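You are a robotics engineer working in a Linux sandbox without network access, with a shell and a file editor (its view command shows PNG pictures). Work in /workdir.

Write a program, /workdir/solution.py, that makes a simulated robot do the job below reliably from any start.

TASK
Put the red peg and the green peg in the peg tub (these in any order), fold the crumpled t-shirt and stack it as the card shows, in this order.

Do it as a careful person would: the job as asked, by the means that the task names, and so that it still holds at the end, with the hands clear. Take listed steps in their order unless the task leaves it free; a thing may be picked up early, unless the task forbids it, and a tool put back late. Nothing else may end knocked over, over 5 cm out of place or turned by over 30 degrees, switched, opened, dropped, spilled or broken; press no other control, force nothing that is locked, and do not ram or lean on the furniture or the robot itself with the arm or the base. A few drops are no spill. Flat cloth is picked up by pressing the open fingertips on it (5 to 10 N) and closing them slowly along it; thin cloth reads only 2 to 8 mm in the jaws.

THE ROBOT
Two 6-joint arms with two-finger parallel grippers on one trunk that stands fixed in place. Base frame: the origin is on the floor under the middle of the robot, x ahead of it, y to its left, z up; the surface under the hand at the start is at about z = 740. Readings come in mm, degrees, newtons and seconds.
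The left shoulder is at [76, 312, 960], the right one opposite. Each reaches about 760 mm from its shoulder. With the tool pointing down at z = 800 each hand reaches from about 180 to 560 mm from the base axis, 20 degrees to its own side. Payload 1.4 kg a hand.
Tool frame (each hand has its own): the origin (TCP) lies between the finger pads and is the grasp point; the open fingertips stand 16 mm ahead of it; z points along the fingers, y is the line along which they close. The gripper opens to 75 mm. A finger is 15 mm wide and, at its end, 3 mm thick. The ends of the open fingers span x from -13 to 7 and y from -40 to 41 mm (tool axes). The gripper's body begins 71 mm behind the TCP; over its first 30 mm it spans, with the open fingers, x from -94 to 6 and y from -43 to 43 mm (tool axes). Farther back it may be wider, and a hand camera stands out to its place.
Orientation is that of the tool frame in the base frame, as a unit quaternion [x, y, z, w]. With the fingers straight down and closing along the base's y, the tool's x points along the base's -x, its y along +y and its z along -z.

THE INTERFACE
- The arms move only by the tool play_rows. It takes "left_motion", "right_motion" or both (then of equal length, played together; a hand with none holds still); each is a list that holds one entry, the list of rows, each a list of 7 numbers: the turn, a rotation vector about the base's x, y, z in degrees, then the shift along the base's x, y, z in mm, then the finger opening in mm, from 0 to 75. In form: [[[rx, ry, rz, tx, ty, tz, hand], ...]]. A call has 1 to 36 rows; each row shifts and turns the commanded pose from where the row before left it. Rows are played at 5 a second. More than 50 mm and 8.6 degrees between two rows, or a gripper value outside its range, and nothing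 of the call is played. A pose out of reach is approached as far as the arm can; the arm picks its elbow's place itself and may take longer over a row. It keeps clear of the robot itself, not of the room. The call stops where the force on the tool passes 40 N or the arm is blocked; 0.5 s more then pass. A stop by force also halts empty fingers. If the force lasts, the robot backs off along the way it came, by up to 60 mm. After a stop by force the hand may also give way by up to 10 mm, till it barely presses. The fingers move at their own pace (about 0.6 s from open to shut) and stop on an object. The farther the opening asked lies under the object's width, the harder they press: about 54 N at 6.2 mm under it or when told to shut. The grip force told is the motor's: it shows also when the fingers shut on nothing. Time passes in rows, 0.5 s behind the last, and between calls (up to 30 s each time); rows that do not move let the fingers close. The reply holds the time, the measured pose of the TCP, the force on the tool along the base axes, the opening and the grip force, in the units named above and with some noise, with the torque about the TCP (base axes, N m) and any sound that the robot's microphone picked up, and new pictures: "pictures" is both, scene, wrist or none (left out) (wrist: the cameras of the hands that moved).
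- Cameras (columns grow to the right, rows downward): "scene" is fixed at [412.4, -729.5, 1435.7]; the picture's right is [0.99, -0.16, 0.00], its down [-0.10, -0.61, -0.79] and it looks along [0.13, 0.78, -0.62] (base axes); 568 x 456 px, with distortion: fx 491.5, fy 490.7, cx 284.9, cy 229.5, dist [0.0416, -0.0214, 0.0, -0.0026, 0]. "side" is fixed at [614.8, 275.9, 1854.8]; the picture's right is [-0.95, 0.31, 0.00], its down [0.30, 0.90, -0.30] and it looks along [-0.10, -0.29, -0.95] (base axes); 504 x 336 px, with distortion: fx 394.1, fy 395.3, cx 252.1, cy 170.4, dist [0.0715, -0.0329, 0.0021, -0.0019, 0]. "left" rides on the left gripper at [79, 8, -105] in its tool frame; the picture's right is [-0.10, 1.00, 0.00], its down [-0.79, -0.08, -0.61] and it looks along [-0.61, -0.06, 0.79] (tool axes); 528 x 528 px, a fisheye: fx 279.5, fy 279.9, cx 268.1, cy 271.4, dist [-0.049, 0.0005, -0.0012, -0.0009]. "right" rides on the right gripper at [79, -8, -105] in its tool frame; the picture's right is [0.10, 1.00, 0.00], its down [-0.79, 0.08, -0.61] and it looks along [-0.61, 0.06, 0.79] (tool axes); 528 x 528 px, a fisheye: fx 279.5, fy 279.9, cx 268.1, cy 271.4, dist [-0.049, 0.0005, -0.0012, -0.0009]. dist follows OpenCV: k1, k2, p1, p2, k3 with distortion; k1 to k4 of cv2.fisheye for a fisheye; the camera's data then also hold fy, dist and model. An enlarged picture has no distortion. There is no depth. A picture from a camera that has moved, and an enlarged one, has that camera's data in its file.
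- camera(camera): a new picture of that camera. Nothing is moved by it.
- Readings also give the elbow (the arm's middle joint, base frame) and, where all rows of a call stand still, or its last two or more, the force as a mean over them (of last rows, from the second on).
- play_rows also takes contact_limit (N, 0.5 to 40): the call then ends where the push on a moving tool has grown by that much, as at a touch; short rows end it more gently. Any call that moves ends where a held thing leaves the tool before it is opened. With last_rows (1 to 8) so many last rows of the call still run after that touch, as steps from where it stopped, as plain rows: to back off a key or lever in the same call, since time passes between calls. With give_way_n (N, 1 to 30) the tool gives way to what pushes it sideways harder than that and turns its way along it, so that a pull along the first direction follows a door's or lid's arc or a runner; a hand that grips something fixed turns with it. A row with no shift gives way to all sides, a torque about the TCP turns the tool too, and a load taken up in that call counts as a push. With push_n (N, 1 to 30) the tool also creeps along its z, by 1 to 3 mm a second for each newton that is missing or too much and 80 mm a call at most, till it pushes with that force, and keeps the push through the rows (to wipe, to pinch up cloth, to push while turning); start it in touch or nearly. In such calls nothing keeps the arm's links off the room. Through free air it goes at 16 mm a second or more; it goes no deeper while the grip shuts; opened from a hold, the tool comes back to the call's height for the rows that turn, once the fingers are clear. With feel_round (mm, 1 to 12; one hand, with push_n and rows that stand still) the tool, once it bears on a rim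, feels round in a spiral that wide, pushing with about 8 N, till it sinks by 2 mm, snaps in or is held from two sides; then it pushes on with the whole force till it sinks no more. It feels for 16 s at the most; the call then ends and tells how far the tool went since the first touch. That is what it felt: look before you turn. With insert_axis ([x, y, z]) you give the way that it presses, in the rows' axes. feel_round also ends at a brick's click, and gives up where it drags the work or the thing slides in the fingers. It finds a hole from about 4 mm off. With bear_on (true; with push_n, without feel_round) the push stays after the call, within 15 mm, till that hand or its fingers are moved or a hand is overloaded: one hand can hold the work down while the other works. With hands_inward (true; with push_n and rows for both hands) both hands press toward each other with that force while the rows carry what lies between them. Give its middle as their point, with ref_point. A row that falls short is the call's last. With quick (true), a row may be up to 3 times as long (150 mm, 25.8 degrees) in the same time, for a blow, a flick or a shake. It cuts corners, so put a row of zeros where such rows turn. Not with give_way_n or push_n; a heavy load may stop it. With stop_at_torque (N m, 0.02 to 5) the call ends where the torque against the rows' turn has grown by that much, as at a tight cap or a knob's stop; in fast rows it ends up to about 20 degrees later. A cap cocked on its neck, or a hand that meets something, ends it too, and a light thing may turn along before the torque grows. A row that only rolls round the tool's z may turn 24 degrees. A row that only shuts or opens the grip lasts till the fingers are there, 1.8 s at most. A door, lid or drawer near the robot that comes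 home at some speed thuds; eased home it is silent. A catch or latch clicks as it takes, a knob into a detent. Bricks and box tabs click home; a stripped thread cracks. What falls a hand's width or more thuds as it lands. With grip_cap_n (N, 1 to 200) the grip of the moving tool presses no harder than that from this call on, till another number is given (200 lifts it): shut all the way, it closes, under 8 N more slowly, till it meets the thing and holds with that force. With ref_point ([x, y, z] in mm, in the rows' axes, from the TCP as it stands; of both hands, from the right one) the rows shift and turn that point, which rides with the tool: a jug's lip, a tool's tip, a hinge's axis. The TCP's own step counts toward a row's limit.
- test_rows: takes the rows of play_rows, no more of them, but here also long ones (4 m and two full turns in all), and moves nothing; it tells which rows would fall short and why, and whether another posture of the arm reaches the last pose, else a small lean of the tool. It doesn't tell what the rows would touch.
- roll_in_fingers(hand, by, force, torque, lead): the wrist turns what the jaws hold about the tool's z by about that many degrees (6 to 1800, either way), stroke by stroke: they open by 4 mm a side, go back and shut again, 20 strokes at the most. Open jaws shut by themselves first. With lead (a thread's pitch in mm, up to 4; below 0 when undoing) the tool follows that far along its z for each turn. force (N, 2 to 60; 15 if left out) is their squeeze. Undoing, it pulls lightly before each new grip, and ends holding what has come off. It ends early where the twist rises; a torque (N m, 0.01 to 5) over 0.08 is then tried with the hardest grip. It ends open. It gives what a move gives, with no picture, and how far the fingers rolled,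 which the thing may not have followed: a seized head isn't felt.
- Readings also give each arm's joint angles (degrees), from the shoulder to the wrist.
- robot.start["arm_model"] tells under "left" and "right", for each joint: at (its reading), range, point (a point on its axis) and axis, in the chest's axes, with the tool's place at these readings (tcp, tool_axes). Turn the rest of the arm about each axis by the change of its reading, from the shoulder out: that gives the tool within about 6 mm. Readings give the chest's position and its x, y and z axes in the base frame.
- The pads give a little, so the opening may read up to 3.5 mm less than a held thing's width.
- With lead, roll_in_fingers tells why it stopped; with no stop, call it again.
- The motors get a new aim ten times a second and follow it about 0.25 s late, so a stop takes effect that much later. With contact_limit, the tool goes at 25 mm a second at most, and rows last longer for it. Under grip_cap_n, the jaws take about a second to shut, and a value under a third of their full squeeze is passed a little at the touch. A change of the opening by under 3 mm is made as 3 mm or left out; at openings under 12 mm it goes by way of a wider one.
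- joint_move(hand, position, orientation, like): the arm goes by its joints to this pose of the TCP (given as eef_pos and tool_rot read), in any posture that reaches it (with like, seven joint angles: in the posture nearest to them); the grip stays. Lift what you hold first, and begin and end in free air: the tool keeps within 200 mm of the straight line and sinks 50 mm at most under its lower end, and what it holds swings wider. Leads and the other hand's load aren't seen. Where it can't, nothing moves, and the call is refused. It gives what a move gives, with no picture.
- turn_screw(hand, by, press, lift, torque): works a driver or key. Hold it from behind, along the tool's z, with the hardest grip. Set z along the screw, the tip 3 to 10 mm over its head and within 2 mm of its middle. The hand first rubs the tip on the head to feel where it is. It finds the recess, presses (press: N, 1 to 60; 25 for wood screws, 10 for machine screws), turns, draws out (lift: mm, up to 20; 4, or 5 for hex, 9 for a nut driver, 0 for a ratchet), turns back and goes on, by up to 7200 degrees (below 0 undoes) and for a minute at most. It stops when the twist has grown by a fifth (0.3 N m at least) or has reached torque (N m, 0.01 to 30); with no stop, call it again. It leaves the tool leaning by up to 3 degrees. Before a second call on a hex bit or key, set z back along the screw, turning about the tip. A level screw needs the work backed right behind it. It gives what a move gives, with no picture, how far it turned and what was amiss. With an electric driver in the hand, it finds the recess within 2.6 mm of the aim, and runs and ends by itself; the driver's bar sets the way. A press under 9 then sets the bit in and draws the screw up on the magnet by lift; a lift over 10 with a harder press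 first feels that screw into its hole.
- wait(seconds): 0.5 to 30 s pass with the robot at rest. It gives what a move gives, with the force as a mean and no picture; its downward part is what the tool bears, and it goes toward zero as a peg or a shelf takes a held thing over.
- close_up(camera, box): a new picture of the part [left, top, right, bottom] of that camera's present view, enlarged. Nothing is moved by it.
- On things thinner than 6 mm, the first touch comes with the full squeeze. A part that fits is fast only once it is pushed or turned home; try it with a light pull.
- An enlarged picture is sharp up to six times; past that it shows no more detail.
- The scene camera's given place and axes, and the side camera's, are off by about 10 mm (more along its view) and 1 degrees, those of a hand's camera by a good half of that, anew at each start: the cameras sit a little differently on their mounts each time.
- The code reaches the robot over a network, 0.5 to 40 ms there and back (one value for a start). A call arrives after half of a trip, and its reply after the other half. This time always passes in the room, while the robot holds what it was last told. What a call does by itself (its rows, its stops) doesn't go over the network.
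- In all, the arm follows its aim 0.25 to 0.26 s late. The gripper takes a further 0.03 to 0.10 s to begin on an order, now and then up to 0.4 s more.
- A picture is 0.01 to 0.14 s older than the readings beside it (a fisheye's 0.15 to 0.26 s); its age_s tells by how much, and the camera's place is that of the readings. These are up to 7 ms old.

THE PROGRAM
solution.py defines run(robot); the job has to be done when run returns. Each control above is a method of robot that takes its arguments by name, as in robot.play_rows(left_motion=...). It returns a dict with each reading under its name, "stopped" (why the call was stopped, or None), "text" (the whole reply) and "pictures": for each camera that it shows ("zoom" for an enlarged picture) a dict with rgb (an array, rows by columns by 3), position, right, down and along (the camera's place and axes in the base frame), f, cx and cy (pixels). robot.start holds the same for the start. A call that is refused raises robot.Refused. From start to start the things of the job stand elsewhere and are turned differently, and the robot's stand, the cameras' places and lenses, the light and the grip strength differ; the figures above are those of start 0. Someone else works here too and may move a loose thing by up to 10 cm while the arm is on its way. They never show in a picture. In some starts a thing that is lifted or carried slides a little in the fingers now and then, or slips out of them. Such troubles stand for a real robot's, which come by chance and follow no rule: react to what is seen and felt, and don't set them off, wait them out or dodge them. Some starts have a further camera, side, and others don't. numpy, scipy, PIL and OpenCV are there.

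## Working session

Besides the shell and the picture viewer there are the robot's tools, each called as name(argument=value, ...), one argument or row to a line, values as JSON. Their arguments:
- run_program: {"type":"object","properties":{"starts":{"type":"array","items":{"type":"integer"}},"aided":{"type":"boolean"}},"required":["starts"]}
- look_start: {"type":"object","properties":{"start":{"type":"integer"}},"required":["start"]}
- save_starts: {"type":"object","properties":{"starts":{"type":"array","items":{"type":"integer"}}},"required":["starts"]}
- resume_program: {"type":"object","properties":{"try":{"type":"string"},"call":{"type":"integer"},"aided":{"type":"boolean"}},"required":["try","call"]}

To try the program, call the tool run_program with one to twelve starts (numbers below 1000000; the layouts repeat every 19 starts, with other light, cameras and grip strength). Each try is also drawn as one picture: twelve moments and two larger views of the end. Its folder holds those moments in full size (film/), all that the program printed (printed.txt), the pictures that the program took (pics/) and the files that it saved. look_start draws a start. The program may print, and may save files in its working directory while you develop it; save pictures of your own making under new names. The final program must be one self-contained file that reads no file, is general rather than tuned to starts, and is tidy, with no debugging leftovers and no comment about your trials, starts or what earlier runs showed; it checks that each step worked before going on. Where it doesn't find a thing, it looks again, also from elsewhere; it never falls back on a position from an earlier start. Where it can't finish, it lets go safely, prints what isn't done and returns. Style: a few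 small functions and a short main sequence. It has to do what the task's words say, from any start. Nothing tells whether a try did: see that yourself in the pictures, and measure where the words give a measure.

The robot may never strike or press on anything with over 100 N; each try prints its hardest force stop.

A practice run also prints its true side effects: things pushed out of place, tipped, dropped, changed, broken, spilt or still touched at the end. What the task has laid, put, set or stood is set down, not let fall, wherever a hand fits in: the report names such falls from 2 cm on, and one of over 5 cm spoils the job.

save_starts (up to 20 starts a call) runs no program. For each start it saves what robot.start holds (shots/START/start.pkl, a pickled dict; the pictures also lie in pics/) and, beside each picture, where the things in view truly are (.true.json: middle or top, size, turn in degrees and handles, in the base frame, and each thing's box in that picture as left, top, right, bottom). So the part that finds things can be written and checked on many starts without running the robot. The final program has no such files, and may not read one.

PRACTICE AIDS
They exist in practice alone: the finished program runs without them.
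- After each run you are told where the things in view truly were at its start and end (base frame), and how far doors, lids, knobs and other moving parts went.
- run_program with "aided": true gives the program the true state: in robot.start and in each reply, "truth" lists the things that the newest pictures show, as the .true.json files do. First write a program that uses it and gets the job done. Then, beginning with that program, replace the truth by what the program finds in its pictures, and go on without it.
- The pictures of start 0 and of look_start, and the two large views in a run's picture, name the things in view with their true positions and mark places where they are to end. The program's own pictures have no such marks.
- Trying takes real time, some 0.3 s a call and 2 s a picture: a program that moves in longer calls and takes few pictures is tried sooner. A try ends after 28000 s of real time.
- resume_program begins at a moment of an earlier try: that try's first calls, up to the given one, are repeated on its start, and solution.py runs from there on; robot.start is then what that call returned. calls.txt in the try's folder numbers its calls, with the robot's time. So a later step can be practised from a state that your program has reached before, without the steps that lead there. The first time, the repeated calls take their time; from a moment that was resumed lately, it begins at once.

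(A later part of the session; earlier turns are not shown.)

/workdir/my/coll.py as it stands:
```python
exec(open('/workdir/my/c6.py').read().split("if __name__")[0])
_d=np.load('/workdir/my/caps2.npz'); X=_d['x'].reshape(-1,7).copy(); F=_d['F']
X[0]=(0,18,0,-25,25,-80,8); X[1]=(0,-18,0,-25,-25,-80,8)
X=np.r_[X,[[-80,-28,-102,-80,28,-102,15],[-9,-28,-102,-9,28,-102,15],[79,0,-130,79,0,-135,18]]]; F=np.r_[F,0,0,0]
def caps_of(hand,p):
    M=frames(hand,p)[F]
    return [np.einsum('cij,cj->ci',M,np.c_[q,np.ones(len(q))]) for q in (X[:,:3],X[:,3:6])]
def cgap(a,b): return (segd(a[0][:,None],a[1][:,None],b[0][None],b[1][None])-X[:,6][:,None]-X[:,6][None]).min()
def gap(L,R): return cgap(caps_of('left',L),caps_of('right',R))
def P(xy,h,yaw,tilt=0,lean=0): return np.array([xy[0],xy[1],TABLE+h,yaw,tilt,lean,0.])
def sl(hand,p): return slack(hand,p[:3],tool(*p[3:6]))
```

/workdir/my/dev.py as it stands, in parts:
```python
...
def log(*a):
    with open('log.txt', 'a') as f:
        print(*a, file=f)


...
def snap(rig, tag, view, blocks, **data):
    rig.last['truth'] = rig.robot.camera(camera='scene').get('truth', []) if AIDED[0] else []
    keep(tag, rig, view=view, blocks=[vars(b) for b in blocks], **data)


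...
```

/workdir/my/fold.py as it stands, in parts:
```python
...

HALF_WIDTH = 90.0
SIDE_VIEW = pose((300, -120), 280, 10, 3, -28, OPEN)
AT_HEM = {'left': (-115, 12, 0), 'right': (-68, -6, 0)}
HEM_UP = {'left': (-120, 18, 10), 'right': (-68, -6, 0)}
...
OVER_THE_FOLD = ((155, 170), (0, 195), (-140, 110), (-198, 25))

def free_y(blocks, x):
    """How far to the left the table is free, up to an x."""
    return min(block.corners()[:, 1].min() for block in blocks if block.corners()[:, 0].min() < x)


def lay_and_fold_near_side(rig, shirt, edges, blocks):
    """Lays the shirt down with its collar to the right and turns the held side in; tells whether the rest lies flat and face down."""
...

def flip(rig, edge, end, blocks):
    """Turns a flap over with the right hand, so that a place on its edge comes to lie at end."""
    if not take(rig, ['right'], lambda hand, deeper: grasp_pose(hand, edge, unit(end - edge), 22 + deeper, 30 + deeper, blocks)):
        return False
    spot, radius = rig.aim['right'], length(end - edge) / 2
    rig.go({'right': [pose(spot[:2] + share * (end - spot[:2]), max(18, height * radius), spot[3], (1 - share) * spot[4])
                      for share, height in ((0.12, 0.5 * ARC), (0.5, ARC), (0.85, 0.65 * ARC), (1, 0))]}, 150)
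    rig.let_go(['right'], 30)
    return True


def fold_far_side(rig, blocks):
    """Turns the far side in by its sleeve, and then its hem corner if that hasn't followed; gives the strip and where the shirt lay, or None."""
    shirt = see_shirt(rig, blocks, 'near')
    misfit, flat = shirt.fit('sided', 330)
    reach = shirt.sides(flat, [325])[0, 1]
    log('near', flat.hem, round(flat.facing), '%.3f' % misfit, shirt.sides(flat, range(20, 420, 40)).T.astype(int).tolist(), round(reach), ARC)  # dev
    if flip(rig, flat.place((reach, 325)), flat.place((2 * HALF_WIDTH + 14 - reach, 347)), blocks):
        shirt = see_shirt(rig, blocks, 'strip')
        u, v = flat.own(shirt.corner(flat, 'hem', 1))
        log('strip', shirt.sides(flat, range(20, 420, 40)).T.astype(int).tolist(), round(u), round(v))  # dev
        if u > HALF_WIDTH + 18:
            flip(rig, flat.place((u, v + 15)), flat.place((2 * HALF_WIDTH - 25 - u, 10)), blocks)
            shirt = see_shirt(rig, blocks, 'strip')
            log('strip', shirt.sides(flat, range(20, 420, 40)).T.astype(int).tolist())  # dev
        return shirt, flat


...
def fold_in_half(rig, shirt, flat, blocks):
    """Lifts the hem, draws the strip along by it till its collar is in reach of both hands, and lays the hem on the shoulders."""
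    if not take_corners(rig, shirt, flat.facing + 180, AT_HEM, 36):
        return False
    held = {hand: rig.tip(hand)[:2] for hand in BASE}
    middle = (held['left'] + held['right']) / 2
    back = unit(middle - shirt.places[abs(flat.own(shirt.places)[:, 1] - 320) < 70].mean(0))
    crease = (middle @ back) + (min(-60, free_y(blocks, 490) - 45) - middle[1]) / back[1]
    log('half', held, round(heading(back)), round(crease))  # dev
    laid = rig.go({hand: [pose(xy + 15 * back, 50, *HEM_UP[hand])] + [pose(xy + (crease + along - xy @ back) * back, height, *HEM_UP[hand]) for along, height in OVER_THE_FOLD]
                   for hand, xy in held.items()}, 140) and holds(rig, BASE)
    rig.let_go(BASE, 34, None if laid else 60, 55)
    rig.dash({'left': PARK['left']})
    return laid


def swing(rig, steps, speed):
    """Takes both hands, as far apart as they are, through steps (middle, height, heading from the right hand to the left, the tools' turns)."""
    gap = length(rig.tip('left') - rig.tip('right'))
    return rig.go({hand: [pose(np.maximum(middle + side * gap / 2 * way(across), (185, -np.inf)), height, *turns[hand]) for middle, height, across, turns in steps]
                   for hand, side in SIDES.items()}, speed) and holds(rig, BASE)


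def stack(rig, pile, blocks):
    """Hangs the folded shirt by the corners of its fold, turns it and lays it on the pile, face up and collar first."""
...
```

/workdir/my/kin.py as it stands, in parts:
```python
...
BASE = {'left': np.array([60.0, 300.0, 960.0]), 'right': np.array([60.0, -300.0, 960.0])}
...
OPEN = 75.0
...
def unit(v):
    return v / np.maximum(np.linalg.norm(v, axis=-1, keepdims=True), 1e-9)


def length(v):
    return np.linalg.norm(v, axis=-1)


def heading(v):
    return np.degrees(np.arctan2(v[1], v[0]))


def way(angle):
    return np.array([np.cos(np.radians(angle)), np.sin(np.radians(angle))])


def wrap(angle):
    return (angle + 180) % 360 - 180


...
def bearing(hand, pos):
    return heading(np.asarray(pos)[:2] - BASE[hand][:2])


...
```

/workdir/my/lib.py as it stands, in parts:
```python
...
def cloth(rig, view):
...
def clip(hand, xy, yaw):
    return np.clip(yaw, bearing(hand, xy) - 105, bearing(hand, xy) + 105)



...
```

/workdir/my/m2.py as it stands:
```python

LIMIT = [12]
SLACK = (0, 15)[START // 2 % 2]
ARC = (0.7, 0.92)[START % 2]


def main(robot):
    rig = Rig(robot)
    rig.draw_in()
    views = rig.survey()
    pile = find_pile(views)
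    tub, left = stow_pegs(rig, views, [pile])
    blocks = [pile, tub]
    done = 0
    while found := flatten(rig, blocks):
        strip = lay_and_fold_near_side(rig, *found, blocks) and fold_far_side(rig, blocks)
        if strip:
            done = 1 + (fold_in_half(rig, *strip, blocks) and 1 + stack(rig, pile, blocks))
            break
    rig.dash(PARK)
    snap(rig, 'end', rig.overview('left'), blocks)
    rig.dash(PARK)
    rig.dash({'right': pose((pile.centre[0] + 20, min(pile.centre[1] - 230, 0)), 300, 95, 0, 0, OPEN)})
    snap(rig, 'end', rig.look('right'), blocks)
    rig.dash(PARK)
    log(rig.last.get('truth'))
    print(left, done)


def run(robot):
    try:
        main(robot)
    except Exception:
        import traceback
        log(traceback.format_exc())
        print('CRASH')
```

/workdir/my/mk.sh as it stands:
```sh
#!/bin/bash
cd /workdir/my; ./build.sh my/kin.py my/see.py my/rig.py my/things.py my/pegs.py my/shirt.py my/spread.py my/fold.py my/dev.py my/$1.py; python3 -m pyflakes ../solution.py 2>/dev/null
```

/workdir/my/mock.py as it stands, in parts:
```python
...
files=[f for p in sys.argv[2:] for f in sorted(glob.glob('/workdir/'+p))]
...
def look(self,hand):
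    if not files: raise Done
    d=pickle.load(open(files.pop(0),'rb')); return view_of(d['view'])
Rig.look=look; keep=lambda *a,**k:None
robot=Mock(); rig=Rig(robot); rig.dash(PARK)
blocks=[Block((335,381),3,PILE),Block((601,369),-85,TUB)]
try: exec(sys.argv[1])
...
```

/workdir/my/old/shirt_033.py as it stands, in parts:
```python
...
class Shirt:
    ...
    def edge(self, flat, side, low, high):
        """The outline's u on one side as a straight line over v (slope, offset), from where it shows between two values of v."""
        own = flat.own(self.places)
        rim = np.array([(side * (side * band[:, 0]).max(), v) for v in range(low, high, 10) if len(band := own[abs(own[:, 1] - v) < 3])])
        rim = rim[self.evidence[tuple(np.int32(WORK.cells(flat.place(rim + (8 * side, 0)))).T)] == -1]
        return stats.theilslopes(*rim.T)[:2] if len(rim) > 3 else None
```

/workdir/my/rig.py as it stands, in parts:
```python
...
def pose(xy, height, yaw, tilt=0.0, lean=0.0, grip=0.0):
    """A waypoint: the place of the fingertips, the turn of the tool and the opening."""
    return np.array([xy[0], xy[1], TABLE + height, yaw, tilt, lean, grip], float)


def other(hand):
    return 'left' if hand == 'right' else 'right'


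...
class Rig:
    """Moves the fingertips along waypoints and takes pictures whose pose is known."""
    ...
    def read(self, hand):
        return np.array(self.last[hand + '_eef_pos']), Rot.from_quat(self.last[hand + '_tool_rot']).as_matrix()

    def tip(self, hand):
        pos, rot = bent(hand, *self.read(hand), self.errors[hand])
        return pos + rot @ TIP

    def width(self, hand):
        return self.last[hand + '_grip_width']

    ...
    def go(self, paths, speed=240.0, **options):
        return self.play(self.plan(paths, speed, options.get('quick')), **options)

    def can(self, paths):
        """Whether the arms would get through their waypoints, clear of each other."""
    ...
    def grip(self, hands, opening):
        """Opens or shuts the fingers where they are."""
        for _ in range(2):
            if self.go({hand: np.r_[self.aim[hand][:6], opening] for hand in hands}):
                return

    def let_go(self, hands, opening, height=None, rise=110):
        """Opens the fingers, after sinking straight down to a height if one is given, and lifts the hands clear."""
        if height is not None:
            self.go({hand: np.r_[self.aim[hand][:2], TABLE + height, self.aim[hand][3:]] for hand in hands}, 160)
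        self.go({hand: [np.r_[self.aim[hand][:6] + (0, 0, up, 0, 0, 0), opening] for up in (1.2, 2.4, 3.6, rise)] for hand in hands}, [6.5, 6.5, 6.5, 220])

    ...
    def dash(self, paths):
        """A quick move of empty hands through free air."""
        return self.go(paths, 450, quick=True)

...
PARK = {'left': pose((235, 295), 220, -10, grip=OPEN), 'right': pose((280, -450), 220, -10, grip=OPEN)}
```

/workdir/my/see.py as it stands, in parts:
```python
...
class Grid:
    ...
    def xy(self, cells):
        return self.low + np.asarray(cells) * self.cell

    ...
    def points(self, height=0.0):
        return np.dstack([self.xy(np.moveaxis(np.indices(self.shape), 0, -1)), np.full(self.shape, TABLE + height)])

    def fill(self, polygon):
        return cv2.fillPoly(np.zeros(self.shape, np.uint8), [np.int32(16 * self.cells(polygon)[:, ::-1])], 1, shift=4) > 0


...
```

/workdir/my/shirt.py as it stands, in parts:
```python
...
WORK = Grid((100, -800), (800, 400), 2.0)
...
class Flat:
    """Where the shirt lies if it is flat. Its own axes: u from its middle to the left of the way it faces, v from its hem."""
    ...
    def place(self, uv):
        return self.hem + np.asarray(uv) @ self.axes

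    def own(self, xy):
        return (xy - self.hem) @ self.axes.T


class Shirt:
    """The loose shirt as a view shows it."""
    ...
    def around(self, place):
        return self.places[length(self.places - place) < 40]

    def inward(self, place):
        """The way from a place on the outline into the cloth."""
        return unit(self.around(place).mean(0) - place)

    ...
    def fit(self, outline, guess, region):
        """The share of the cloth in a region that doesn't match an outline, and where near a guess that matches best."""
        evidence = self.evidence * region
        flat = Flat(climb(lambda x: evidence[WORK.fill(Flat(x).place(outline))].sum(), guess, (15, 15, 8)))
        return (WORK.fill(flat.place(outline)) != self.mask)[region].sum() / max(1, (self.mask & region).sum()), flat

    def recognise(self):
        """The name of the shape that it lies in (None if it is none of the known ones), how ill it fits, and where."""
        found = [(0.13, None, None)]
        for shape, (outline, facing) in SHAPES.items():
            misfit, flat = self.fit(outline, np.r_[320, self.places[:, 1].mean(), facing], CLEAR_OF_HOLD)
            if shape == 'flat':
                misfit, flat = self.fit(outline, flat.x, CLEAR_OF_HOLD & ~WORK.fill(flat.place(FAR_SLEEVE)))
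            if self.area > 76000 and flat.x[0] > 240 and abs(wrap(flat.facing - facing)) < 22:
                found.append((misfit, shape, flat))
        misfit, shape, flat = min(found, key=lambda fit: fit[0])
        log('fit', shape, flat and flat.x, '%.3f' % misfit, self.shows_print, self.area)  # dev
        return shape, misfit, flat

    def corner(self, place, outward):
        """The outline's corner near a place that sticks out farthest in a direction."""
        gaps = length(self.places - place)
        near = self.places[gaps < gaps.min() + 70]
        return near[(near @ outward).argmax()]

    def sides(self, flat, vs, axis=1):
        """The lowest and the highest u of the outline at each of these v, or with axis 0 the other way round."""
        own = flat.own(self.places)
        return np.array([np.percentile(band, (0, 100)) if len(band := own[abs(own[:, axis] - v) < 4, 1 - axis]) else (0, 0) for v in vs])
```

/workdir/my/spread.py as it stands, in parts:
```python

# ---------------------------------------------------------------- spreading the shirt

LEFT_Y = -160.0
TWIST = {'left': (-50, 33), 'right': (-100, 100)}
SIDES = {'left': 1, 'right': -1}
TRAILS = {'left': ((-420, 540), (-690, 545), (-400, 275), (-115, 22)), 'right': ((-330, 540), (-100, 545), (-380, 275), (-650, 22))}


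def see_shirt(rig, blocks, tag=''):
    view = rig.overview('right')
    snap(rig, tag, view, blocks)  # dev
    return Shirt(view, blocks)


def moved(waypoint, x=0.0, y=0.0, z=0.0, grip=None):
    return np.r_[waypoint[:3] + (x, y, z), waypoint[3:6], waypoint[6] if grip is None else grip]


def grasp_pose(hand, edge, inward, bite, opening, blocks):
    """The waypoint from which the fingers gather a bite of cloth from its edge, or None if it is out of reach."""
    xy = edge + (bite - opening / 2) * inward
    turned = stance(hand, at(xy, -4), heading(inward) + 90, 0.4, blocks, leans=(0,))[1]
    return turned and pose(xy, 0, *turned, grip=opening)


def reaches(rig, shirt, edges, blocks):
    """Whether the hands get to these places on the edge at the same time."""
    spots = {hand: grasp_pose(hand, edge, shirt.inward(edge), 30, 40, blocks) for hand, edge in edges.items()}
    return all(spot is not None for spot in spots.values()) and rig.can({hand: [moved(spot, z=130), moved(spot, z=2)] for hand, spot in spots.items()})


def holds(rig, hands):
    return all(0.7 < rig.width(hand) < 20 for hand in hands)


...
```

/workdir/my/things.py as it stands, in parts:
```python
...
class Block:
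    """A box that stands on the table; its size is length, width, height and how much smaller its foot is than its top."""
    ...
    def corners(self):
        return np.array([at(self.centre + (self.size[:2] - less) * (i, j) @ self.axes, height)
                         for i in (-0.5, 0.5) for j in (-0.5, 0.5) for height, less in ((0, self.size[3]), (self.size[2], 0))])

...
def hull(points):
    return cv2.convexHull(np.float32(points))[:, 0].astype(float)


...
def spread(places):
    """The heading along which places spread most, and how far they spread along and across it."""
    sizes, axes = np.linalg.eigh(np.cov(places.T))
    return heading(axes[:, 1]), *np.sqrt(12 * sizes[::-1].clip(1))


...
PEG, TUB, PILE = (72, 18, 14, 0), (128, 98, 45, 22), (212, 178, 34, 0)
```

```bash
cd /workdir; sed -i 's/self.area > 76000/self.area > 83000/; s/found = \[(0.13, None, None)\]/found = [(0.115, None, None)]/' my/shirt.py
python3 - <<'E'
s=open('my/spread.py').read()
s=s.replace("""TRAILS = {'left': ((-420, 540), (-690, 545), (-400, 275), (-115, 22)), 'right': ((-330, 540), (-100, 545), (-380, 275), (-650, 22))}
""","""TRAILS = {'left': ((-420, 540), (-690, 545), (-400, 275), (-115, 22)), 'right': ((-330, 540), (-100, 545), (-135, 460), (-380, 240), (-625, 22))}
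HALF_WIDTH = 92.0
LAY = ((335, 385), (320 + DRAG, 335 + DRAG / 3), (235 + DRAG, 248), (125 + DRAG, 138), (0, 14))
""")
a=s.index('def holds'); 
s=s[:a]+'''def holds(rig, hand):
    return 0.7 < rig.width(hand) < 20


def pinch(rig, spots):
    """Presses the open fingertips on the cloth at these waypoints and closes them along it."""
    log('pinch', spots)  # dev
    if rig.go({hand: [moved(spot, z=36), moved(spot, z=2)] for hand, spot in spots.items()}, [220, 60]):
        low = {hand: moved(spot, z=max(rig.tip(hand)[2] - spot[2], 0) - 11) for hand, spot in spots.items()}
        steps = ((2, None), (0.8, None), (-1.6, 0), (-0.4, 0), (0.8, 0))
        if not rig.go({hand: [moved(spot, z=by, grip=grip) for by, grip in steps] for hand, spot in low.items()}, [70, 6.5, 6.5, 6.5, 6.5]):
            rig.grip(spots, 0)


def take(rig, hands, spot_for, hover=130):
    """Pinches the cloth with each hand, biting deeper where one came up empty; spot_for gives the waypoints."""
    spots = {hand: spot_for(hand, 0) for hand in hands}
    if any(spot is None for spot in spots.values()) or not rig.dash({hand: moved(spot, z=hover) for hand, spot in spots.items()}):
        return False
    for deeper in (12, 24, None):
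        pinch(rig, spots)
        empty = [hand for hand in hands if not holds(rig, hand)]
        if not empty:
            return True
        spots = {hand: deeper and spot_for(hand, deeper) for hand in empty}
        if any(spot is None for spot in spots.values()):
            break
        rig.let_go(empty, 40, rise=36)
    rig.let_go(hands, 40, rise=hover - 20)
    return False


def take_edges(rig, shirt, edges, blocks, bite=36, opening=46):
    """Pinches the cloth at places on its outline, if the hands get there."""
    def spot_for(hand, deeper):
        return grasp_pose(hand, edges[hand], shirt.inward(edges[hand]), bite + deeper, min(OPEN, opening + deeper), blocks)

    spots = {hand: spot_for(hand, 0) for hand in edges}
    return (all(spot is not None for spot in spots.values()) and rig.can({hand: [moved(spot, z=130), moved(spot, z=2)] for hand, spot in spots.items()})
            and take(rig, edges, spot_for))


def carry(rig, steps, gap, left_y, speed=220):
    """Takes both hands, abreast and a gap apart, through steps (x, height); the tools turn with the line between them."""
    turned = wrap(90 - heading(rig.aim['left'] - rig.aim['right']))
    places = {hand: [((x, y), height) for x, height in steps] for hand, y in zip(BASE, (left_y, left_y - gap))}
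    return rig.go({hand: [pose(xy, height, bearing(hand, xy) + np.clip(rig.aim[hand][3] + turned - bearing(hand, xy), *TWIST[hand])) for xy, height in places[hand]]
                   for hand in BASE}, speed)


def stretch(rig, height, left_y):
    """Lifts the shirt by both hands to a height and draws them apart till it is taut; gives the gap between them, or None."""
    gap = length(rig.aim['left'][:2] - rig.aim['right'][:2]) - 20
    rig.go({hand: moved(rig.aim[hand], z=70) for hand in BASE})
    while carry(rig, [(420, height)], gap, left_y):
        lag = gap - (rig.tip('left') - rig.tip('right'))[1]
        log('stretch', round(gap), round(lag), np.round(rig.last['left_force']), np.round(rig.last['right_force']))  # dev
        if lag > 9 or gap > 480:
            return gap - 2.5 * max(lag - 6, 0)
        gap += 25


def spread_out(rig, shirt, edges, blocks):
    """Hangs the shirt from two places and lays it down toward the robot; tells whether the hands got hold of it."""
    if not take_edges(rig, shirt, edges, blocks):
        return False
    gap = stretch(rig, 440, -160)
    laid = gap and carry(rig, ((595, 440), (570, 360), (410, 180), (258, 20)), gap, -160)
    rig.let_go(BASE, 44, None if laid else 60)
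    return True


def string_out(rig, shirt, tips, side, blocks):
    """Hangs the shirt from the first of the tips in reach and trails it over the table, so that this tip ends up at one side and the corner farthest from it at the other."""
    if any(take_edges(rig, shirt, {'right': tip}, blocks, 42, 60) for tip in tips[:4]):
        path = [pose((340, y), height, bearing('right', (340, y))) for y, height in TRAILS[side]]
        laid = rig.go({'right': [moved(rig.aim['right'], z=140), *path]})
        rig.let_go(['right'], 50, None if laid else 60)


def turn_over(rig, shirt, flat, hem, near_x, blocks):
    """Hangs the shirt from its hem and its far shoulder, so that the side beyond them falls in, and lays it down the other way up with that fold at near_x; tells whether the hands got hold of it."""
    shoulder = flat.place((HALF_WIDTH, shirt.sides(flat, [HALF_WIDTH], 0)[0, 1]))
    if not take_edges(rig, shirt, {'left': hem, 'right': shoulder}, blocks, 26, 36):
        return False
    left_y = min(-110, free_y(blocks, 480) - 60)
    gap = stretch(rig, 400, left_y)
    log('turn', hem, shoulder, gap and round(gap), SLACK, DRAG, near_x)  # dev
    laid = gap and carry(rig, [(near_x + ahead, height) for ahead, height in LAY], gap - SLACK, left_y, 200)
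    rig.let_go(BASE, 32, None if laid else 60)
    return True


def near_side_folded(shirt, flat):
    """Whether the shirt lies face down with its near side turned in along a straight line at the right place."""
    near = shirt.sides(flat, range(40, 400, 40))[:, 0]
    log('near', shirt.sides(flat, range(20, 420, 40)).T.astype(int).tolist(), shirt.sides(flat, range(-90, 150, 20), 0).T.astype(int).tolist())  # dev
    return not shirt.shows_print and np.all(abs(near + HALF_WIDTH) < 32)


def lay_face_down(rig, blocks):
    """Spreads the shirt by its ends and turns it over till it lies face down with its near side in; gives it and where it lies, or None."""
    trailing = None
    for count in range(LIMIT[0]):
        LIMIT[0] -= 1  # dev
        shirt = see_shirt(rig, blocks, 'look')
        shape, misfit, flat = shirt.recognise()
        ends = {hand: shirt.tips(way(90 * side))[0] for hand, side in SIDES.items()}
        if shape == 'flat' and near_side_folded(shirt, flat):
            return shirt, flat
        if shape == 'flat':
            hem = flat.place((HALF_WIDTH - 6, shirt.sides(flat, [HALF_WIDTH - 6], 0)[0, 0]))
            done = turn_over(rig, shirt, flat, hem, 265 if shirt.shows_print else 225, blocks)
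        elif shape == 'diagonal':
            done = turn_over(rig, shirt, flat, ends['left'], 220, blocks)
        else:
            done = trailing and length(ends['left'] - ends['right']) > 420 and spread_out(rig, shirt, ends, blocks)
        if done:
            trailing = None
            continue
        tips, side = shirt.tips(way(90 * SIDES[trailing] if trailing else -50 - 7 * (count % 3))), 'right'
        if shape in ('yokeless', 'mirrored'):
            hem = 1 if shape == 'yokeless' and not shirt.shows_print else -1
            tips, side = [shirt.corner(flat.place((158 * hem, 0)), (hem, -1) @ flat.axes), *tips], 'left'
        elif not trailing and shirt.area < 60000:
            tips, side = shirt.tips(way(-90)), 'left'
        string_out(rig, shirt, tips, side, blocks)
        trailing = other(side)
'''
s=s.replace("LEFT_Y = -160.0\n","")
a=s.index('def reaches'); b=s.index('def holds')
s=s[:a]+'''def free_y(blocks, x):
    """How far to the left the table is free, up to an x."""
    return min(block.corners()[:, 1].min() for block in blocks if block.corners()[:, 0].min() < x)


'''+s[b:]
s=s.replace("# ---------------------------------------------------------------- spreading the shirt\n","""# ---------------------------------------------------------------- spreading the shirt
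import os  # dev
START = int(os.getcwd().split('start')[-1].split('_')[0]) if 'start' in os.getcwd() else -1  # dev
DRAG, SLACK = (0, 25)[START % 2], (0, 12)[START // 2 % 2]  # dev
""")
open('my/spread.py','w').write(s)

s=open('my/fold.py').read()
s=s.replace("HALF_WIDTH = 90.0\nSIDE_VIEW = pose((300, -120), 280, 10, 3, -28, OPEN)\n","")
a=s.index('LAY = '); b=s.index('def flip')
s=s[:a]+"OVER_THE_FOLD = ((0, 0.96), (0.7, 0.55), (1, 0.12))\n\n\n"+s[b:]
s=s.replace("((0.12, 0.5 * ARC), (0.5, ARC), (0.85, 0.65 * ARC), (1, 0))","((0.12, 0.42), (0.5, 0.85), (0.85, 0.55), (1, 0))")
a=s.index('def fold_far_side'); b=s.index('def swing')
s=s[:a]+'''def fold_far_side(rig, shirt, flat, blocks):
    """Turns the far side in by its sleeve, and then its hem corner if that hasn't followed; gives the strip, or None."""
    near, reach = np.median(shirt.sides(flat, range(230, 400, 20))[:, 0]), shirt.sides(flat, [325])[0, 1]
    fold = np.clip(near + 2 * HALF_WIDTH, 80, 104)
    log('far', round(near), round(reach), round(fold))  # dev
    if flip(rig, flat.place((reach, 325)), flat.place((2 * fold + 10 - reach, 340)), blocks):
        shirt = see_shirt(rig, blocks, 'strip')
        u, v = flat.own(shirt.corner(flat.place((158, 0)), (1, -1) @ flat.axes))
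        log('strip', shirt.sides(flat, range(20, 420, 40)).T.astype(int).tolist(), round(u), round(v))  # dev
        if u > fold + 14:
            flip(rig, flat.place((u, v + 15)), flat.place((2 * fold - 12 - u, 10)), blocks)
            shirt = see_shirt(rig, blocks, 'strip')
            log('strip', shirt.sides(flat, range(20, 420, 40)).T.astype(int).tolist())  # dev
        return shirt


def take_corners(rig, shirt, back, turns, opening):
    """Takes the two corners of the folded shirt's end that points along a heading, the near one with the left hand."""
    def spot_for(hand, deeper):
        outward = way(back + 45 * SIDES[hand])
        return pose(shirt.places[(shirt.places @ outward).argmax()] - ((opening + deeper) / 2 - 8) * outward, 0, *turns[hand], grip=min(OPEN, opening + deeper))

    rig.dash({'left': moved(spot_for('left', 0), -10, 100, 130), 'right': moved(spot_for('right', 0), 40, 0, 150)})
    return take(rig, BASE, spot_for, 80)


def fold_in_half(rig, strip, flat, blocks):
    """Lifts the hem, draws the strip along by it till its collar is in reach of both hands, looks where that is and lays the hem on the shoulders."""
    if not take_corners(rig, strip, flat.facing + 180, AT_HEM, 36):
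        return False
    held = {hand: flat.own(rig.tip(hand)[:2]) for hand in BASE}
    outline = flat.own(hull(strip.places))
    drawn = (flat.hem[1] - min(70, free_y(blocks, 490) + 105)) / flat.axes[1, 1]
    laid = rig.go({hand: [pose(flat.place(uv - (0, back)), height, *HEM_UP[hand]) for back, height in ((15, 50), (drawn, 170))] for hand, uv in held.items()}, 140)
    if laid:
        view = rig.look('right')
        snap(rig, 'drawn', view, blocks)  # dev
        snap(rig, 'drawn', rig.look('left'), blocks)  # dev
        beyond = WORK.points()[..., 1] < rig.tip('right')[1] - 210
        misfit, now = Shirt(view, blocks).fit(outline, flat.x - np.r_[(drawn + 65) * flat.axes[1], 0], beyond)
        shift = strip.sides(flat, range(300, 400, 20)).mean() - np.mean([u for u, _ in held.values()])
        crease = (outline[:, 1].max() - 22) / 2
        log('half', held, round(drawn), flat.x, now.x, '%.3f' % misfit, round(shift), round(crease))  # dev
        laid = rig.go({hand: [pose(now.place((u + shift, crease + along * (crease - v))), height * crease, *HEM_UP[hand]) for along, height in OVER_THE_FOLD]
                       for hand, (u, v) in held.items()}, 140)
    rig.let_go(BASE, 34, None if laid else 60, 55)
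    rig.dash({'left': PARK['left']})
    return laid


'''+s[b:]
s=s.replace(" and holds(rig, BASE)","")
open('my/fold.py','w').write(s)
s=open('my/m2.py').read()
s=s.replace("SLACK = (0, 15)[START // 2 % 2]\nARC = (0.7, 0.92)[START % 2]\n","")
a=s.index('    while found'); b=s.index('    rig.dash(PARK)\n    snap')
s=s[:a]+'''    while found := lay_face_down(rig, blocks):
        if strip := fold_far_side(rig, *found, blocks):
            done = 1 + (fold_in_half(rig, strip, found[1], blocks) and 1 + stack(rig, pile, blocks))
            break
'''+s[b:]
open('my/m2.py','w').write(s)
E
my/mk.sh m2
cat > /tmp/e.py <<'E'
blocks=[Block((336,64),0,PILE),Block((606,-23),0,TUB)]
found=lay_face_down(rig,blocks)
strip=fold_far_side(rig,*found,blocks); fold_in_half(rig,strip,found[1],blocks)
f=files[0]
for c,fa in (((280,123),3),((283,70),-8),((335,381),3)):
    files[:]=[f]; pile=Block(c,fa,PILE); stack(rig,pile,blocks); rig.dash(PARK)
E
python3 my/mock.py "$(cat /tmp/e.py)" 'runs/035_start0/k04*' 'runs/035_start13/k09*' 'runs/035_start0/k06*' 'runs/035_start17/k07*' 'runs/033_start5/k04*' 'runs/033_start16/k06*' 'runs/033_start16/k07*' 'runs/033_start16/k07*' 'runs/033_start16/k07*' 'runs/033_start16/k07*' 'runs/033_start16/k07*' mir/p.pkl; sed -e 's/e\[[^]]*\]//g; s/F\[[^]]*\]//g; s/  */ /g; s/array//g; s/w[0-9.]* f[0-9]*//g' /tmp/mock_start16/log.txt | grep -v -e ^stretch -e '^can ok' | cut -c1-210 | grep -E 'GAP|SLACK|^[a-z]'
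```

```text
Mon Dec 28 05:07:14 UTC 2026
fit yokeless [ 287.1 -351.9 188.4] 0.040 False 95284.0
pinch {'right': ([ 496. , -445.3, 740. , 51.6, 0. , 0. , 60. ])}
fit mirrored [ 255.4 -409. 36. ] 0.038 False 85504.0
pinch {'left': ([ 264.8, -151. , 740. , 4.4, 0. , 0. , 46. ]), 'right': ([ 270.8, -639.2, 740. , -138.1, 0. , 0. , 46. ])}
fit diagonal [ 287.4 -392. -32.8] 0.040 False 95260.0
pinch {'left': ([ 258.7, -153.9, 740. , -16.4, 0. , 0. , 36. ]), 'right': ([ 498. , -421.4, 740. , -95.5, 0. , 0. , 36. ])}
 [46.6|1] l [ 259 -154 742]  r [ 498 -421 742]  SLACK left 1 [ 258 -153 807] -1 SLACK left 2 [ 258 -153 776] -1 SLACK left 3 [ 258 -153 764] -1 SLACK left 4 [ 258 -153 753] -1 SLACK left 5 [ 258 -153 742] -1
 [48.3|1] l [ 259 -154 732]  r [ 498 -421 732]  SLACK left 0 [ 258 -153 733] -1 SLACK left 1 [ 258 -153 731] -1 SLACK left 2 [ 258 -153 730] -1 SLACK left 3 [ 258 -153 729] -1 SLACK left 4 [ 258 -153 730] -1 SL
 [49.2|1] l [ 259 -154 802]  r [ 498 -421 802]  SLACK left 0 [ 258 -153 766] -1 SLACK left 1 [ 258 -153 801] -1
turn [ 260. -146.] [ 505.8 -423.1] 489 0 0 220
fit diagonal [ 304.5 -381.2 -42.5] 0.036 False 103432.0
pinch {'left': ([ 251.3, -147.3, 740. , 33.2, 0. , 0. , 36. ]), 'right': ([ 508.2, -447.4, 740. , -108.2, 0. , 0. , 36. ])}
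turn [ 248. -140.] [ 515.8 -450.1] 500 0 0 220
 [84.5|1] l [ 220 -110 754]  r [ 220 -610 754]  SLACK left 18 [ 232 -110 766] -2 SLACK left 19 [ 219 -110 754] -6
 [86.4|1] l [ 220 -110 864]  r [ 220 -610 864]  SLACK left 0 [ 219 -110 755] -6 SLACK left 1 [ 219 -110 756] -6 SLACK left 2 [ 219 -110 757] -6 SLACK left 3 [ 219 -110 793] -1
fit flat [ 301.5 -371.1 -109. ] 0.023 True 105784.0
near [[-139, -129, -111, -100, -84, -70, -57, -43, -31, -15], [154, 160, 161, 162, 163, 163, 211, 238, 247, 191]] [[15, 12, 9, 5, 2, 0, -2, -3, -4, -2, 0, 1], [171, 230, 286, 351, 404, 450, 450, 411, 410, 406, 
pinch {'left': ([ 450.3, -200.5, 740. , -42.1, 35. , 0. , 36. ]), 'right': ([ 327.3, -574.1, 740. , -15.7, 0. , 0. , 36. ])}
turn [ 453.5 -193.2] [ 326.2 -582.1] 498 0 0 265
fit flat [ 389.1 -337.9 -85.6] 0.028 False 114008.0
near [[-106, -107, -108, -103, -100, -100, -97, -100, -105, -103], [156, 157, 158, 163, 165, 166, 192, 193, 194, 189]] [[0, 0, 4, 3, 3, 3, 2, 4, 3, 3, 2, 2], [404, 412, 422, 431, 422, 418, 418, 423, 431, 418, 4
far -101 193 83
pinch {'right': ([ 583.3, -433.8, 740. , 95.7, 0. , 0. , 30. ])}
strip [[-102, -103, -106, -101, -98, -97, -94, -92, -97, -94], [95, 157, 150, 143, 136, 119, 102, 100, 97, 74]] 159 35
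pinch {'right': ([ 528.2, -159.8, 740. , 76.7, 0. , 0. , 30. ])}
strip [[-102, -103, -106, -101, -98, -97, -94, -92, -97, -94], [95, 157, 150, 143, 136, 119, 102, 100, 97, 74]]
 [132.6|2] l [ 280 -143 820]  r [ 527 -154 820]  GAP -11 1 [ 279 -142 820 -115 12 0 0] [ 527 -153 819 -67 -6 0 0]
pinch {'left': ([ 279.6, -142.5, 740. , -115. , 12. , 0. , 36. ]), 'right': ([ 527.5, -153.6, 740. , -68. , -6. , 0. , 36. ])}
 [133.9|2] l [ 280 -143 742]  r [ 527 -154 742]  GAP 14 0 [ 279 -142 776 -115 12 0 0] [ 527 -153 775 -67 -6 0 0]
 [138.3|2] l [265 51 910]  r [513 40 910]  GAP 30 0 [ 279 -137 751 -116 14 3 0] [ 527 -148 751 -67 -6 0 0]
half {'left': ([-94.2, 11.8]), 'right': ([152.1, 41.8])} 194 [ 389.1 -337.9 -85.6] [ 388.9 -330.9 -85.3] 0.050 -29 206
 [144.0|2] l [ 281 -526 765]  r [ 524 -476 765]  SLACK left 18 [ 274 -445 867] -0 SLACK left 19 [ 275 -456 860] -6 SLACK left 20 [ 276 -467 853] -6 SLACK left 21 [ 277 -482 831] -14 SLACK left 22 [ 278 -496 809
 [145.7|2] l [ 281 -526 820]  r [ 524 -476 820]  SLACK left 0 [ 281 -525 765] -42 SLACK left 1 [ 281 -525 767] -42 SLACK left 2 [ 281 -525 768] -42 SLACK left 3 [ 280 -525 781] -40 SLACK left 4 [ 281 -525 794] 
 [148.4|2] l [235 295 960]  SLACK left 0 [ 276 -443 833] -5 GAP 10 2 [ 271 -361 847 -110 46 30 0] [ 524 -476 819 -67 0 7 0]
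packet ((399.9413146972656, -346.3486328125), (424.06744384765625, 266.3167724609375), 88.56790161132812)
 [152.9|2] l [ 285 -149 820]  r [ 521 -159 820]  GAP 16 1 [ 284 -148 820 47 8 -5 0] [ 521 -158 819 109 23 0 0]
pinch {'left': ([ 284.7, -148.7, 740. , 48. , 8. , -6. , 52. ]), 'right': ([ 521.3, -158.7, 740. , 110. , 24. , 0. , 52. ])}
stack [ 403. -153.7] [280. 123.] 3
 [163.6|2] l [189 237 815] e-  r [196 0 815] e-  GAP -14 4 [ 284 -167 879 43 5 -9 0] [ 521 -167 880 108 27 -1 0]
packet ((399.9413146972656, -346.3486328125), (424.06744384765625, 266.3167724609375), 88.56790161132812)
 [171.8|3] l [ 285 -149 820]  r [ 521 -159 820]  GAP 16 1 [ 284 -148 820 47 7 -5 0] [ 521 -158 819 109 24 0 0]
pinch {'left': ([ 284.7, -148.7, 740. , 48. , 8. , -6. , 52. ]), 'right': ([ 521.3, -158.7, 740. , 110. , 24. , 0. , 52. ])}
stack [ 403. -153.7] [283. 70.] -8
 [182.5|3] l [209 200 815] e-  r [186 -35 815] e-  GAP -14 4 [ 284 -167 879 43 5 -9 0] [ 521 -167 880 109 27 -1 0]
packet ((399.9413146972656, -346.3486328125), (424.06744384765625, 266.3167724609375), 88.56790161132812)
 [190.5|3] l [ 285 -149 820]  r [ 521 -159 820]  GAP 16 1 [ 284 -148 820 48 8 -5 0] [ 521 -158 819 110 24 0 0]
pinch {'left': ([ 284.7, -148.7, 740. , 48. , 8. , -6. , 52. ]), 'right': ([ 521.3, -158.7, 740. , 110. , 24. , 0. , 52. ])}
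stack [ 403. -153.7] [335. 381.] 3
 [201.2|3] l [366 501 939] e-  r [378 265 939] e-  GAP -14 5 [ 284 -168 910 41 3 -10 0] [ 521 -168 909 109 29 -4 0]
```

```bash
cd /workdir; python3 - <<'E'
s=open('my/spread.py').read()
s=s.replace('''def take_edges(rig, shirt, edges, blocks, bite=36, opening=46):
    """Pinches the cloth at places on its outline, if the hands get there."""
    def spot_for(hand, deeper):
        return grasp_pose(hand, edges[hand], shirt.inward(edges[hand]), bite + deeper, min(OPEN, opening + deeper), blocks)
''','''def take_edges(rig, edges, blocks, bite, opening):
    """Pinches the cloth at edges (a place on the outline and the way into the cloth), if the hands get there."""
    def spot_for(hand, deeper):
        return grasp_pose(hand, *edges[hand], bite + deeper, min(OPEN, opening + deeper), blocks)
''')
s=s.replace("def spread_out(rig, shirt, edges, blocks):","def spread_out(rig, ends, blocks):").replace("if not take_edges(rig, shirt, edges, blocks):","if not take_edges(rig, ends, blocks, 36, 46):")
s=s.replace("take_edges(rig, shirt, {'right': tip}, blocks, 42, 60)","take_edges(rig, {'right': shirt.edge(tip)}, blocks, 42, 60)")
s=s.replace("take_edges(rig, shirt, {'left': hem, 'right': shoulder}, blocks, 26, 36)","take_edges(rig, {'left': hem, 'right': (shoulder, -flat.axes[1])}, blocks, 26, 36)")
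s=s.replace("ends = {hand: shirt.tips(way(90 * side))[0] for","ends = {hand: shirt.edge(shirt.tips(way(90 * side))[0]) for")
s=s.replace("done = turn_over(rig, shirt, flat, hem, 265 if shirt.shows_print else 225, blocks)","done = turn_over(rig, shirt, flat, (hem, flat.axes[1]), 265 if shirt.shows_print else 245, blocks)")
s=s.replace("ends['left'], 220, blocks","ends['left'], 238, blocks")
s=s.replace("length(ends['left'] - ends['right']) > 420 and spread_out(rig, shirt, ends, blocks)","length(ends['left'][0] - ends['right'][0]) > 420 and spread_out(rig, ends, blocks)")
open('my/spread.py','w').write(s)
s=open('my/shirt.py').read()
s=s.replace('''    def inward(self, place):
        """The way from a place on the outline into the cloth."""
        return unit(self.around(place).mean(0) - place)''','''    def edge(self, place):
        """A place on the outline, and the way from there into the cloth."""
        return place, unit(self.around(place).mean(0) - place)''')
open('my/shirt.py','w').write(s)
s=open('my/fold.py').read()
s=s.replace("if not take(rig, ['right'], lambda hand, deeper: grasp_pose(hand, edge, unit(end - edge), 22 + deeper, 30 + deeper, blocks)):","if not take_edges(rig, {'right': (edge, unit(end - edge))}, blocks, 22, 30):")
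open('my/fold.py','w').write(s)
E
my/mk.sh m2
cat > /tmp/e2.py <<'E'
class Fake(Shirt):
    def __init__(s,poly,blocks=None):
        s.mask=WORK.fill(poly); s.evidence=np.where(s.mask,1,-1); s.places=WORK.xy(np.argwhere(s.mask)); s.area=len(s.places)*4; s.shows_print=False
Shirt=Fake; Rig.look=lambda s,h: POLY[0]; POLY=[None]
for x,fa,hw in ((350,-90,80),(350,-84,80),(350,-96,80),(335,-90,70),(370,-90,90)):
    log('case',x,fa,hw)
    blocks=[Block((336,64),0,PILE),Block((606,-23),0,TUB)]
    flat=Flat(np.r_[x,-315,fa]); o=np.array([(hw,0),(94,210),(94,418),(53,438),(-53,438),(-94,418),(-94,210),(-hw,0)])
    POLY[0]=flat.place(o-(0,235)); fold_in_half(rig,Fake(flat.place(o)),flat,blocks)
    POLY[0]=flat.place(np.array([(94,210),(94,418),(53,438),(-53,438),(-94,418),(-94,210)])-(0,235))
    stack(rig,Block((283,70),-8,PILE),blocks); rig.dash(PARK)
E
python3 my/mock.py "$(cat /tmp/e2.py)";  sed -e 's/e\[[^]]*\]//g; s/F\[[^]]*\]//g; s/  */ /g; s/array//g; s/w[0-9.]* f[0-9]*//g' /tmp/mock_start16/log.txt | grep -v -e ^stretch -e '^can ok' -e ^pinch -e ^pack -e ^stack| cut -c1-210 | grep -E 'GAP|SLACK|^[a-z]'; python3 my/mock.py "$(cat /tmp/e.py)" 'runs/035_start13/k09*' 'runs/035_start0/k05*' 'runs/035_start0/k06*' 'runs/035_start17/k07*' 'runs/033_start5/k04*' ; sed -e 's/e\[[^]]*\]//g; s/F\[[^]]*\]//g; s/  */ /g; s/array//g; s/w[0-9.]* f[0-9]*//g' /tmp/mock_start16/log.txt | grep -v -e ^stretch -e '^can ok' | cut -c1-210 | grep -E 'GAP|SLACK|^[a-z]'
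```

```text
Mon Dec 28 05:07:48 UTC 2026
case 350 -90 80
half {'left': ([-72.9, 7.1]), 'right': ([73. , 7.1])} 170 [ 350 -315 -90] [350. -80. -90.] 0.003 0 208
case 350 -84 80
half {'left': ([-72.9, 7.6]), 'right': ([73.9, 6.3])} 172 [ 350 -315 -84] [327.4 -80.5 -84.4] 0.012 -1 209
 [56.7|0] l [245 -99 742]  r [405 -79 742]  SLACK left 0 [244 -98 797] -0
 [66.1|0] l [204 163 815] e-  r [189 3 815] e-  SLACK left 2 [244 -98 805] -1 GAP 31 1 [244 -98 790 46 12 4 0] [405 -92 790 110 23 0 0]
case 350 -96 80
half {'left': ([-73.9, 6.4]), 'right': ([73. , 7.5])} 172 [ 350 -315 -96] [377.1 -81. -97.3] 0.012 0 209
case 335 -90 70
half {'left': ([-61.9, 7.1]), 'right': ([64., 7.])} 170 [ 335 -315 -90] [335. -80. -90.] 0.003 0 208
case 370 -90 90
half {'left': ([-82.9, 7.1]), 'right': ([83. , 7.1])} 170 [ 370 -315 -90] [370. -80. -90.] 0.003 0 208
 [149.2|1] l [ 287 -274 765]  r [ 453 -274 765]  GAP 27 9 [ 287 -190 868 -120 17 10 0] [ 452 -190 868 -68 -5 0 0]
 [150.7|1] l [ 287 -274 820]  r [ 453 -274 820]  GAP 30 4 [ 287 -273 820 -123 25 20 0] [ 452 -273 819 -68 -5 0 0]
fit mirrored [ 255.4 -409. 36. ] 0.038 False 85504.0
pinch {'right': ([ 264.3, -638. , 740. , -8.8, 0. , 0. , 60. ])}
fit None None 0.115 False 54824.0
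pinch {'left': ([ 340. , -112.8, 740. , 4.1, 0. , 0. , 46. ]), 'right': ([ 358.2, -565.6, 740. , 38.3, 0. , 0. , 46. ])}
fit diagonal [ 287.4 -392. -32.8] 0.040 False 95260.0
pinch {'left': ([ 258.7, -153.9, 740. , -16.4, 0. , 0. , 36. ]), 'right': ([ 499.1, -418.8, 740. , 54.9, 0. , 0. , 36. ])}
 [43.5|1] l [ 259 -154 742]  r [ 499 -419 742]  SLACK left 1 [ 258 -153 807] -1 SLACK left 2 [ 258 -153 776] -1 SLACK left 3 [ 258 -153 764] -1 SLACK left 4 [ 258 -153 753] -1 SLACK left 5 [ 258 -153 742] -1
 [45.2|1] l [ 259 -154 732]  r [ 499 -419 732]  SLACK left 0 [ 258 -153 733] -1 SLACK left 1 [ 258 -153 731] -1 SLACK left 2 [ 258 -153 730] -1 SLACK left 3 [ 258 -153 729] -1 SLACK left 4 [ 258 -153 730] -1 SL
 [46.1|1] l [ 259 -154 802]  r [ 499 -419 802]  SLACK left 0 [ 258 -153 766] -1 SLACK left 1 [ 258 -153 801] -1
turn (([ 260., -146.]), ([-0.2, -1. ])) [ 505.8 -423.1] 488 0 0 238
fit diagonal [ 304.5 -381.2 -42.5] 0.036 False 103432.0
pinch {'left': ([ 251.3, -147.3, 740. , 33.2, 0. , 0. , 36. ]), 'right': ([ 509.9, -444.7, 740. , 42.2, 0. , 0. , 36. ])}
turn (([ 248., -140.]), ([ 0.4, -0.9])) [ 515.8 -450.1] 499 0 0 238
 [78.2|1] l [ 238 -110 754]  r [ 238 -609 754]  SLACK left 18 [ 238 -109 754] -2
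 [79.9|1] l [ 238 -110 864]  r [ 238 -609 864]  SLACK left 0 [ 238 -109 755] -2 SLACK left 1 [ 238 -109 756] -2 SLACK left 2 [ 238 -109 757] -2 SLACK left 3 [ 238 -109 793] -2
fit flat [ 301.5 -371.1 -109. ] 0.023 True 105784.0
near [[-139, -129, -111, -100, -84, -70, -57, -43, -31, -15], [154, 160, 161, 162, 163, 163, 211, 238, 247, 191]] [[15, 12, 9, 5, 2, 0, -2, -3, -4, -2, 0, 1], [171, 230, 286, 351, 404, 450, 450, 411, 410, 406, 
pinch {'left': ([ 450.9, -200.8, 740. , -42. , 35. , 0. , 36. ]), 'right': ([ 328.8, -574.5, 740. , -25.6, 0. , 0. , 36. ])}
turn (([ 453.5, -193.2]), ([-0.3, -0.9])) [ 326.2 -582.1] 498 0 0 265
```

```bash
cd /workdir; sed -i "s/hem = 1 if shape == 'yokeless' and not shirt.shows_print else -1/hem = 1 if shape == 'yokeless' else -1/" my/spread.py; my/mk.sh m2; python3 -c "
import ast;ast.parse(open('solution.py').read())"; python3 my/mock.py "$(cat /tmp/e.py)" 'runs/035_start0/k01*' 'runs/035_start0/k04*' 'runs/033_start16/k06*' 'runs/033_start16/k07*' 'runs/033_start16/k07*' 'runs/033_start16/k07*' 'runs/033_start16/k07*' 'runs/033_start16/k07*' mir/p.pkl; tail -1 /tmp/mock_start16/log.txt | cut -c1-100
```

```text
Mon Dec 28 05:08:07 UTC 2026
  [139.4|2] l [235 295 960] e[0 0 0 0 0 0] F[-1  1 -1] w75.0 f0 r [ 280 -450  960] e[0 0 0 0 0 0] F[
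```

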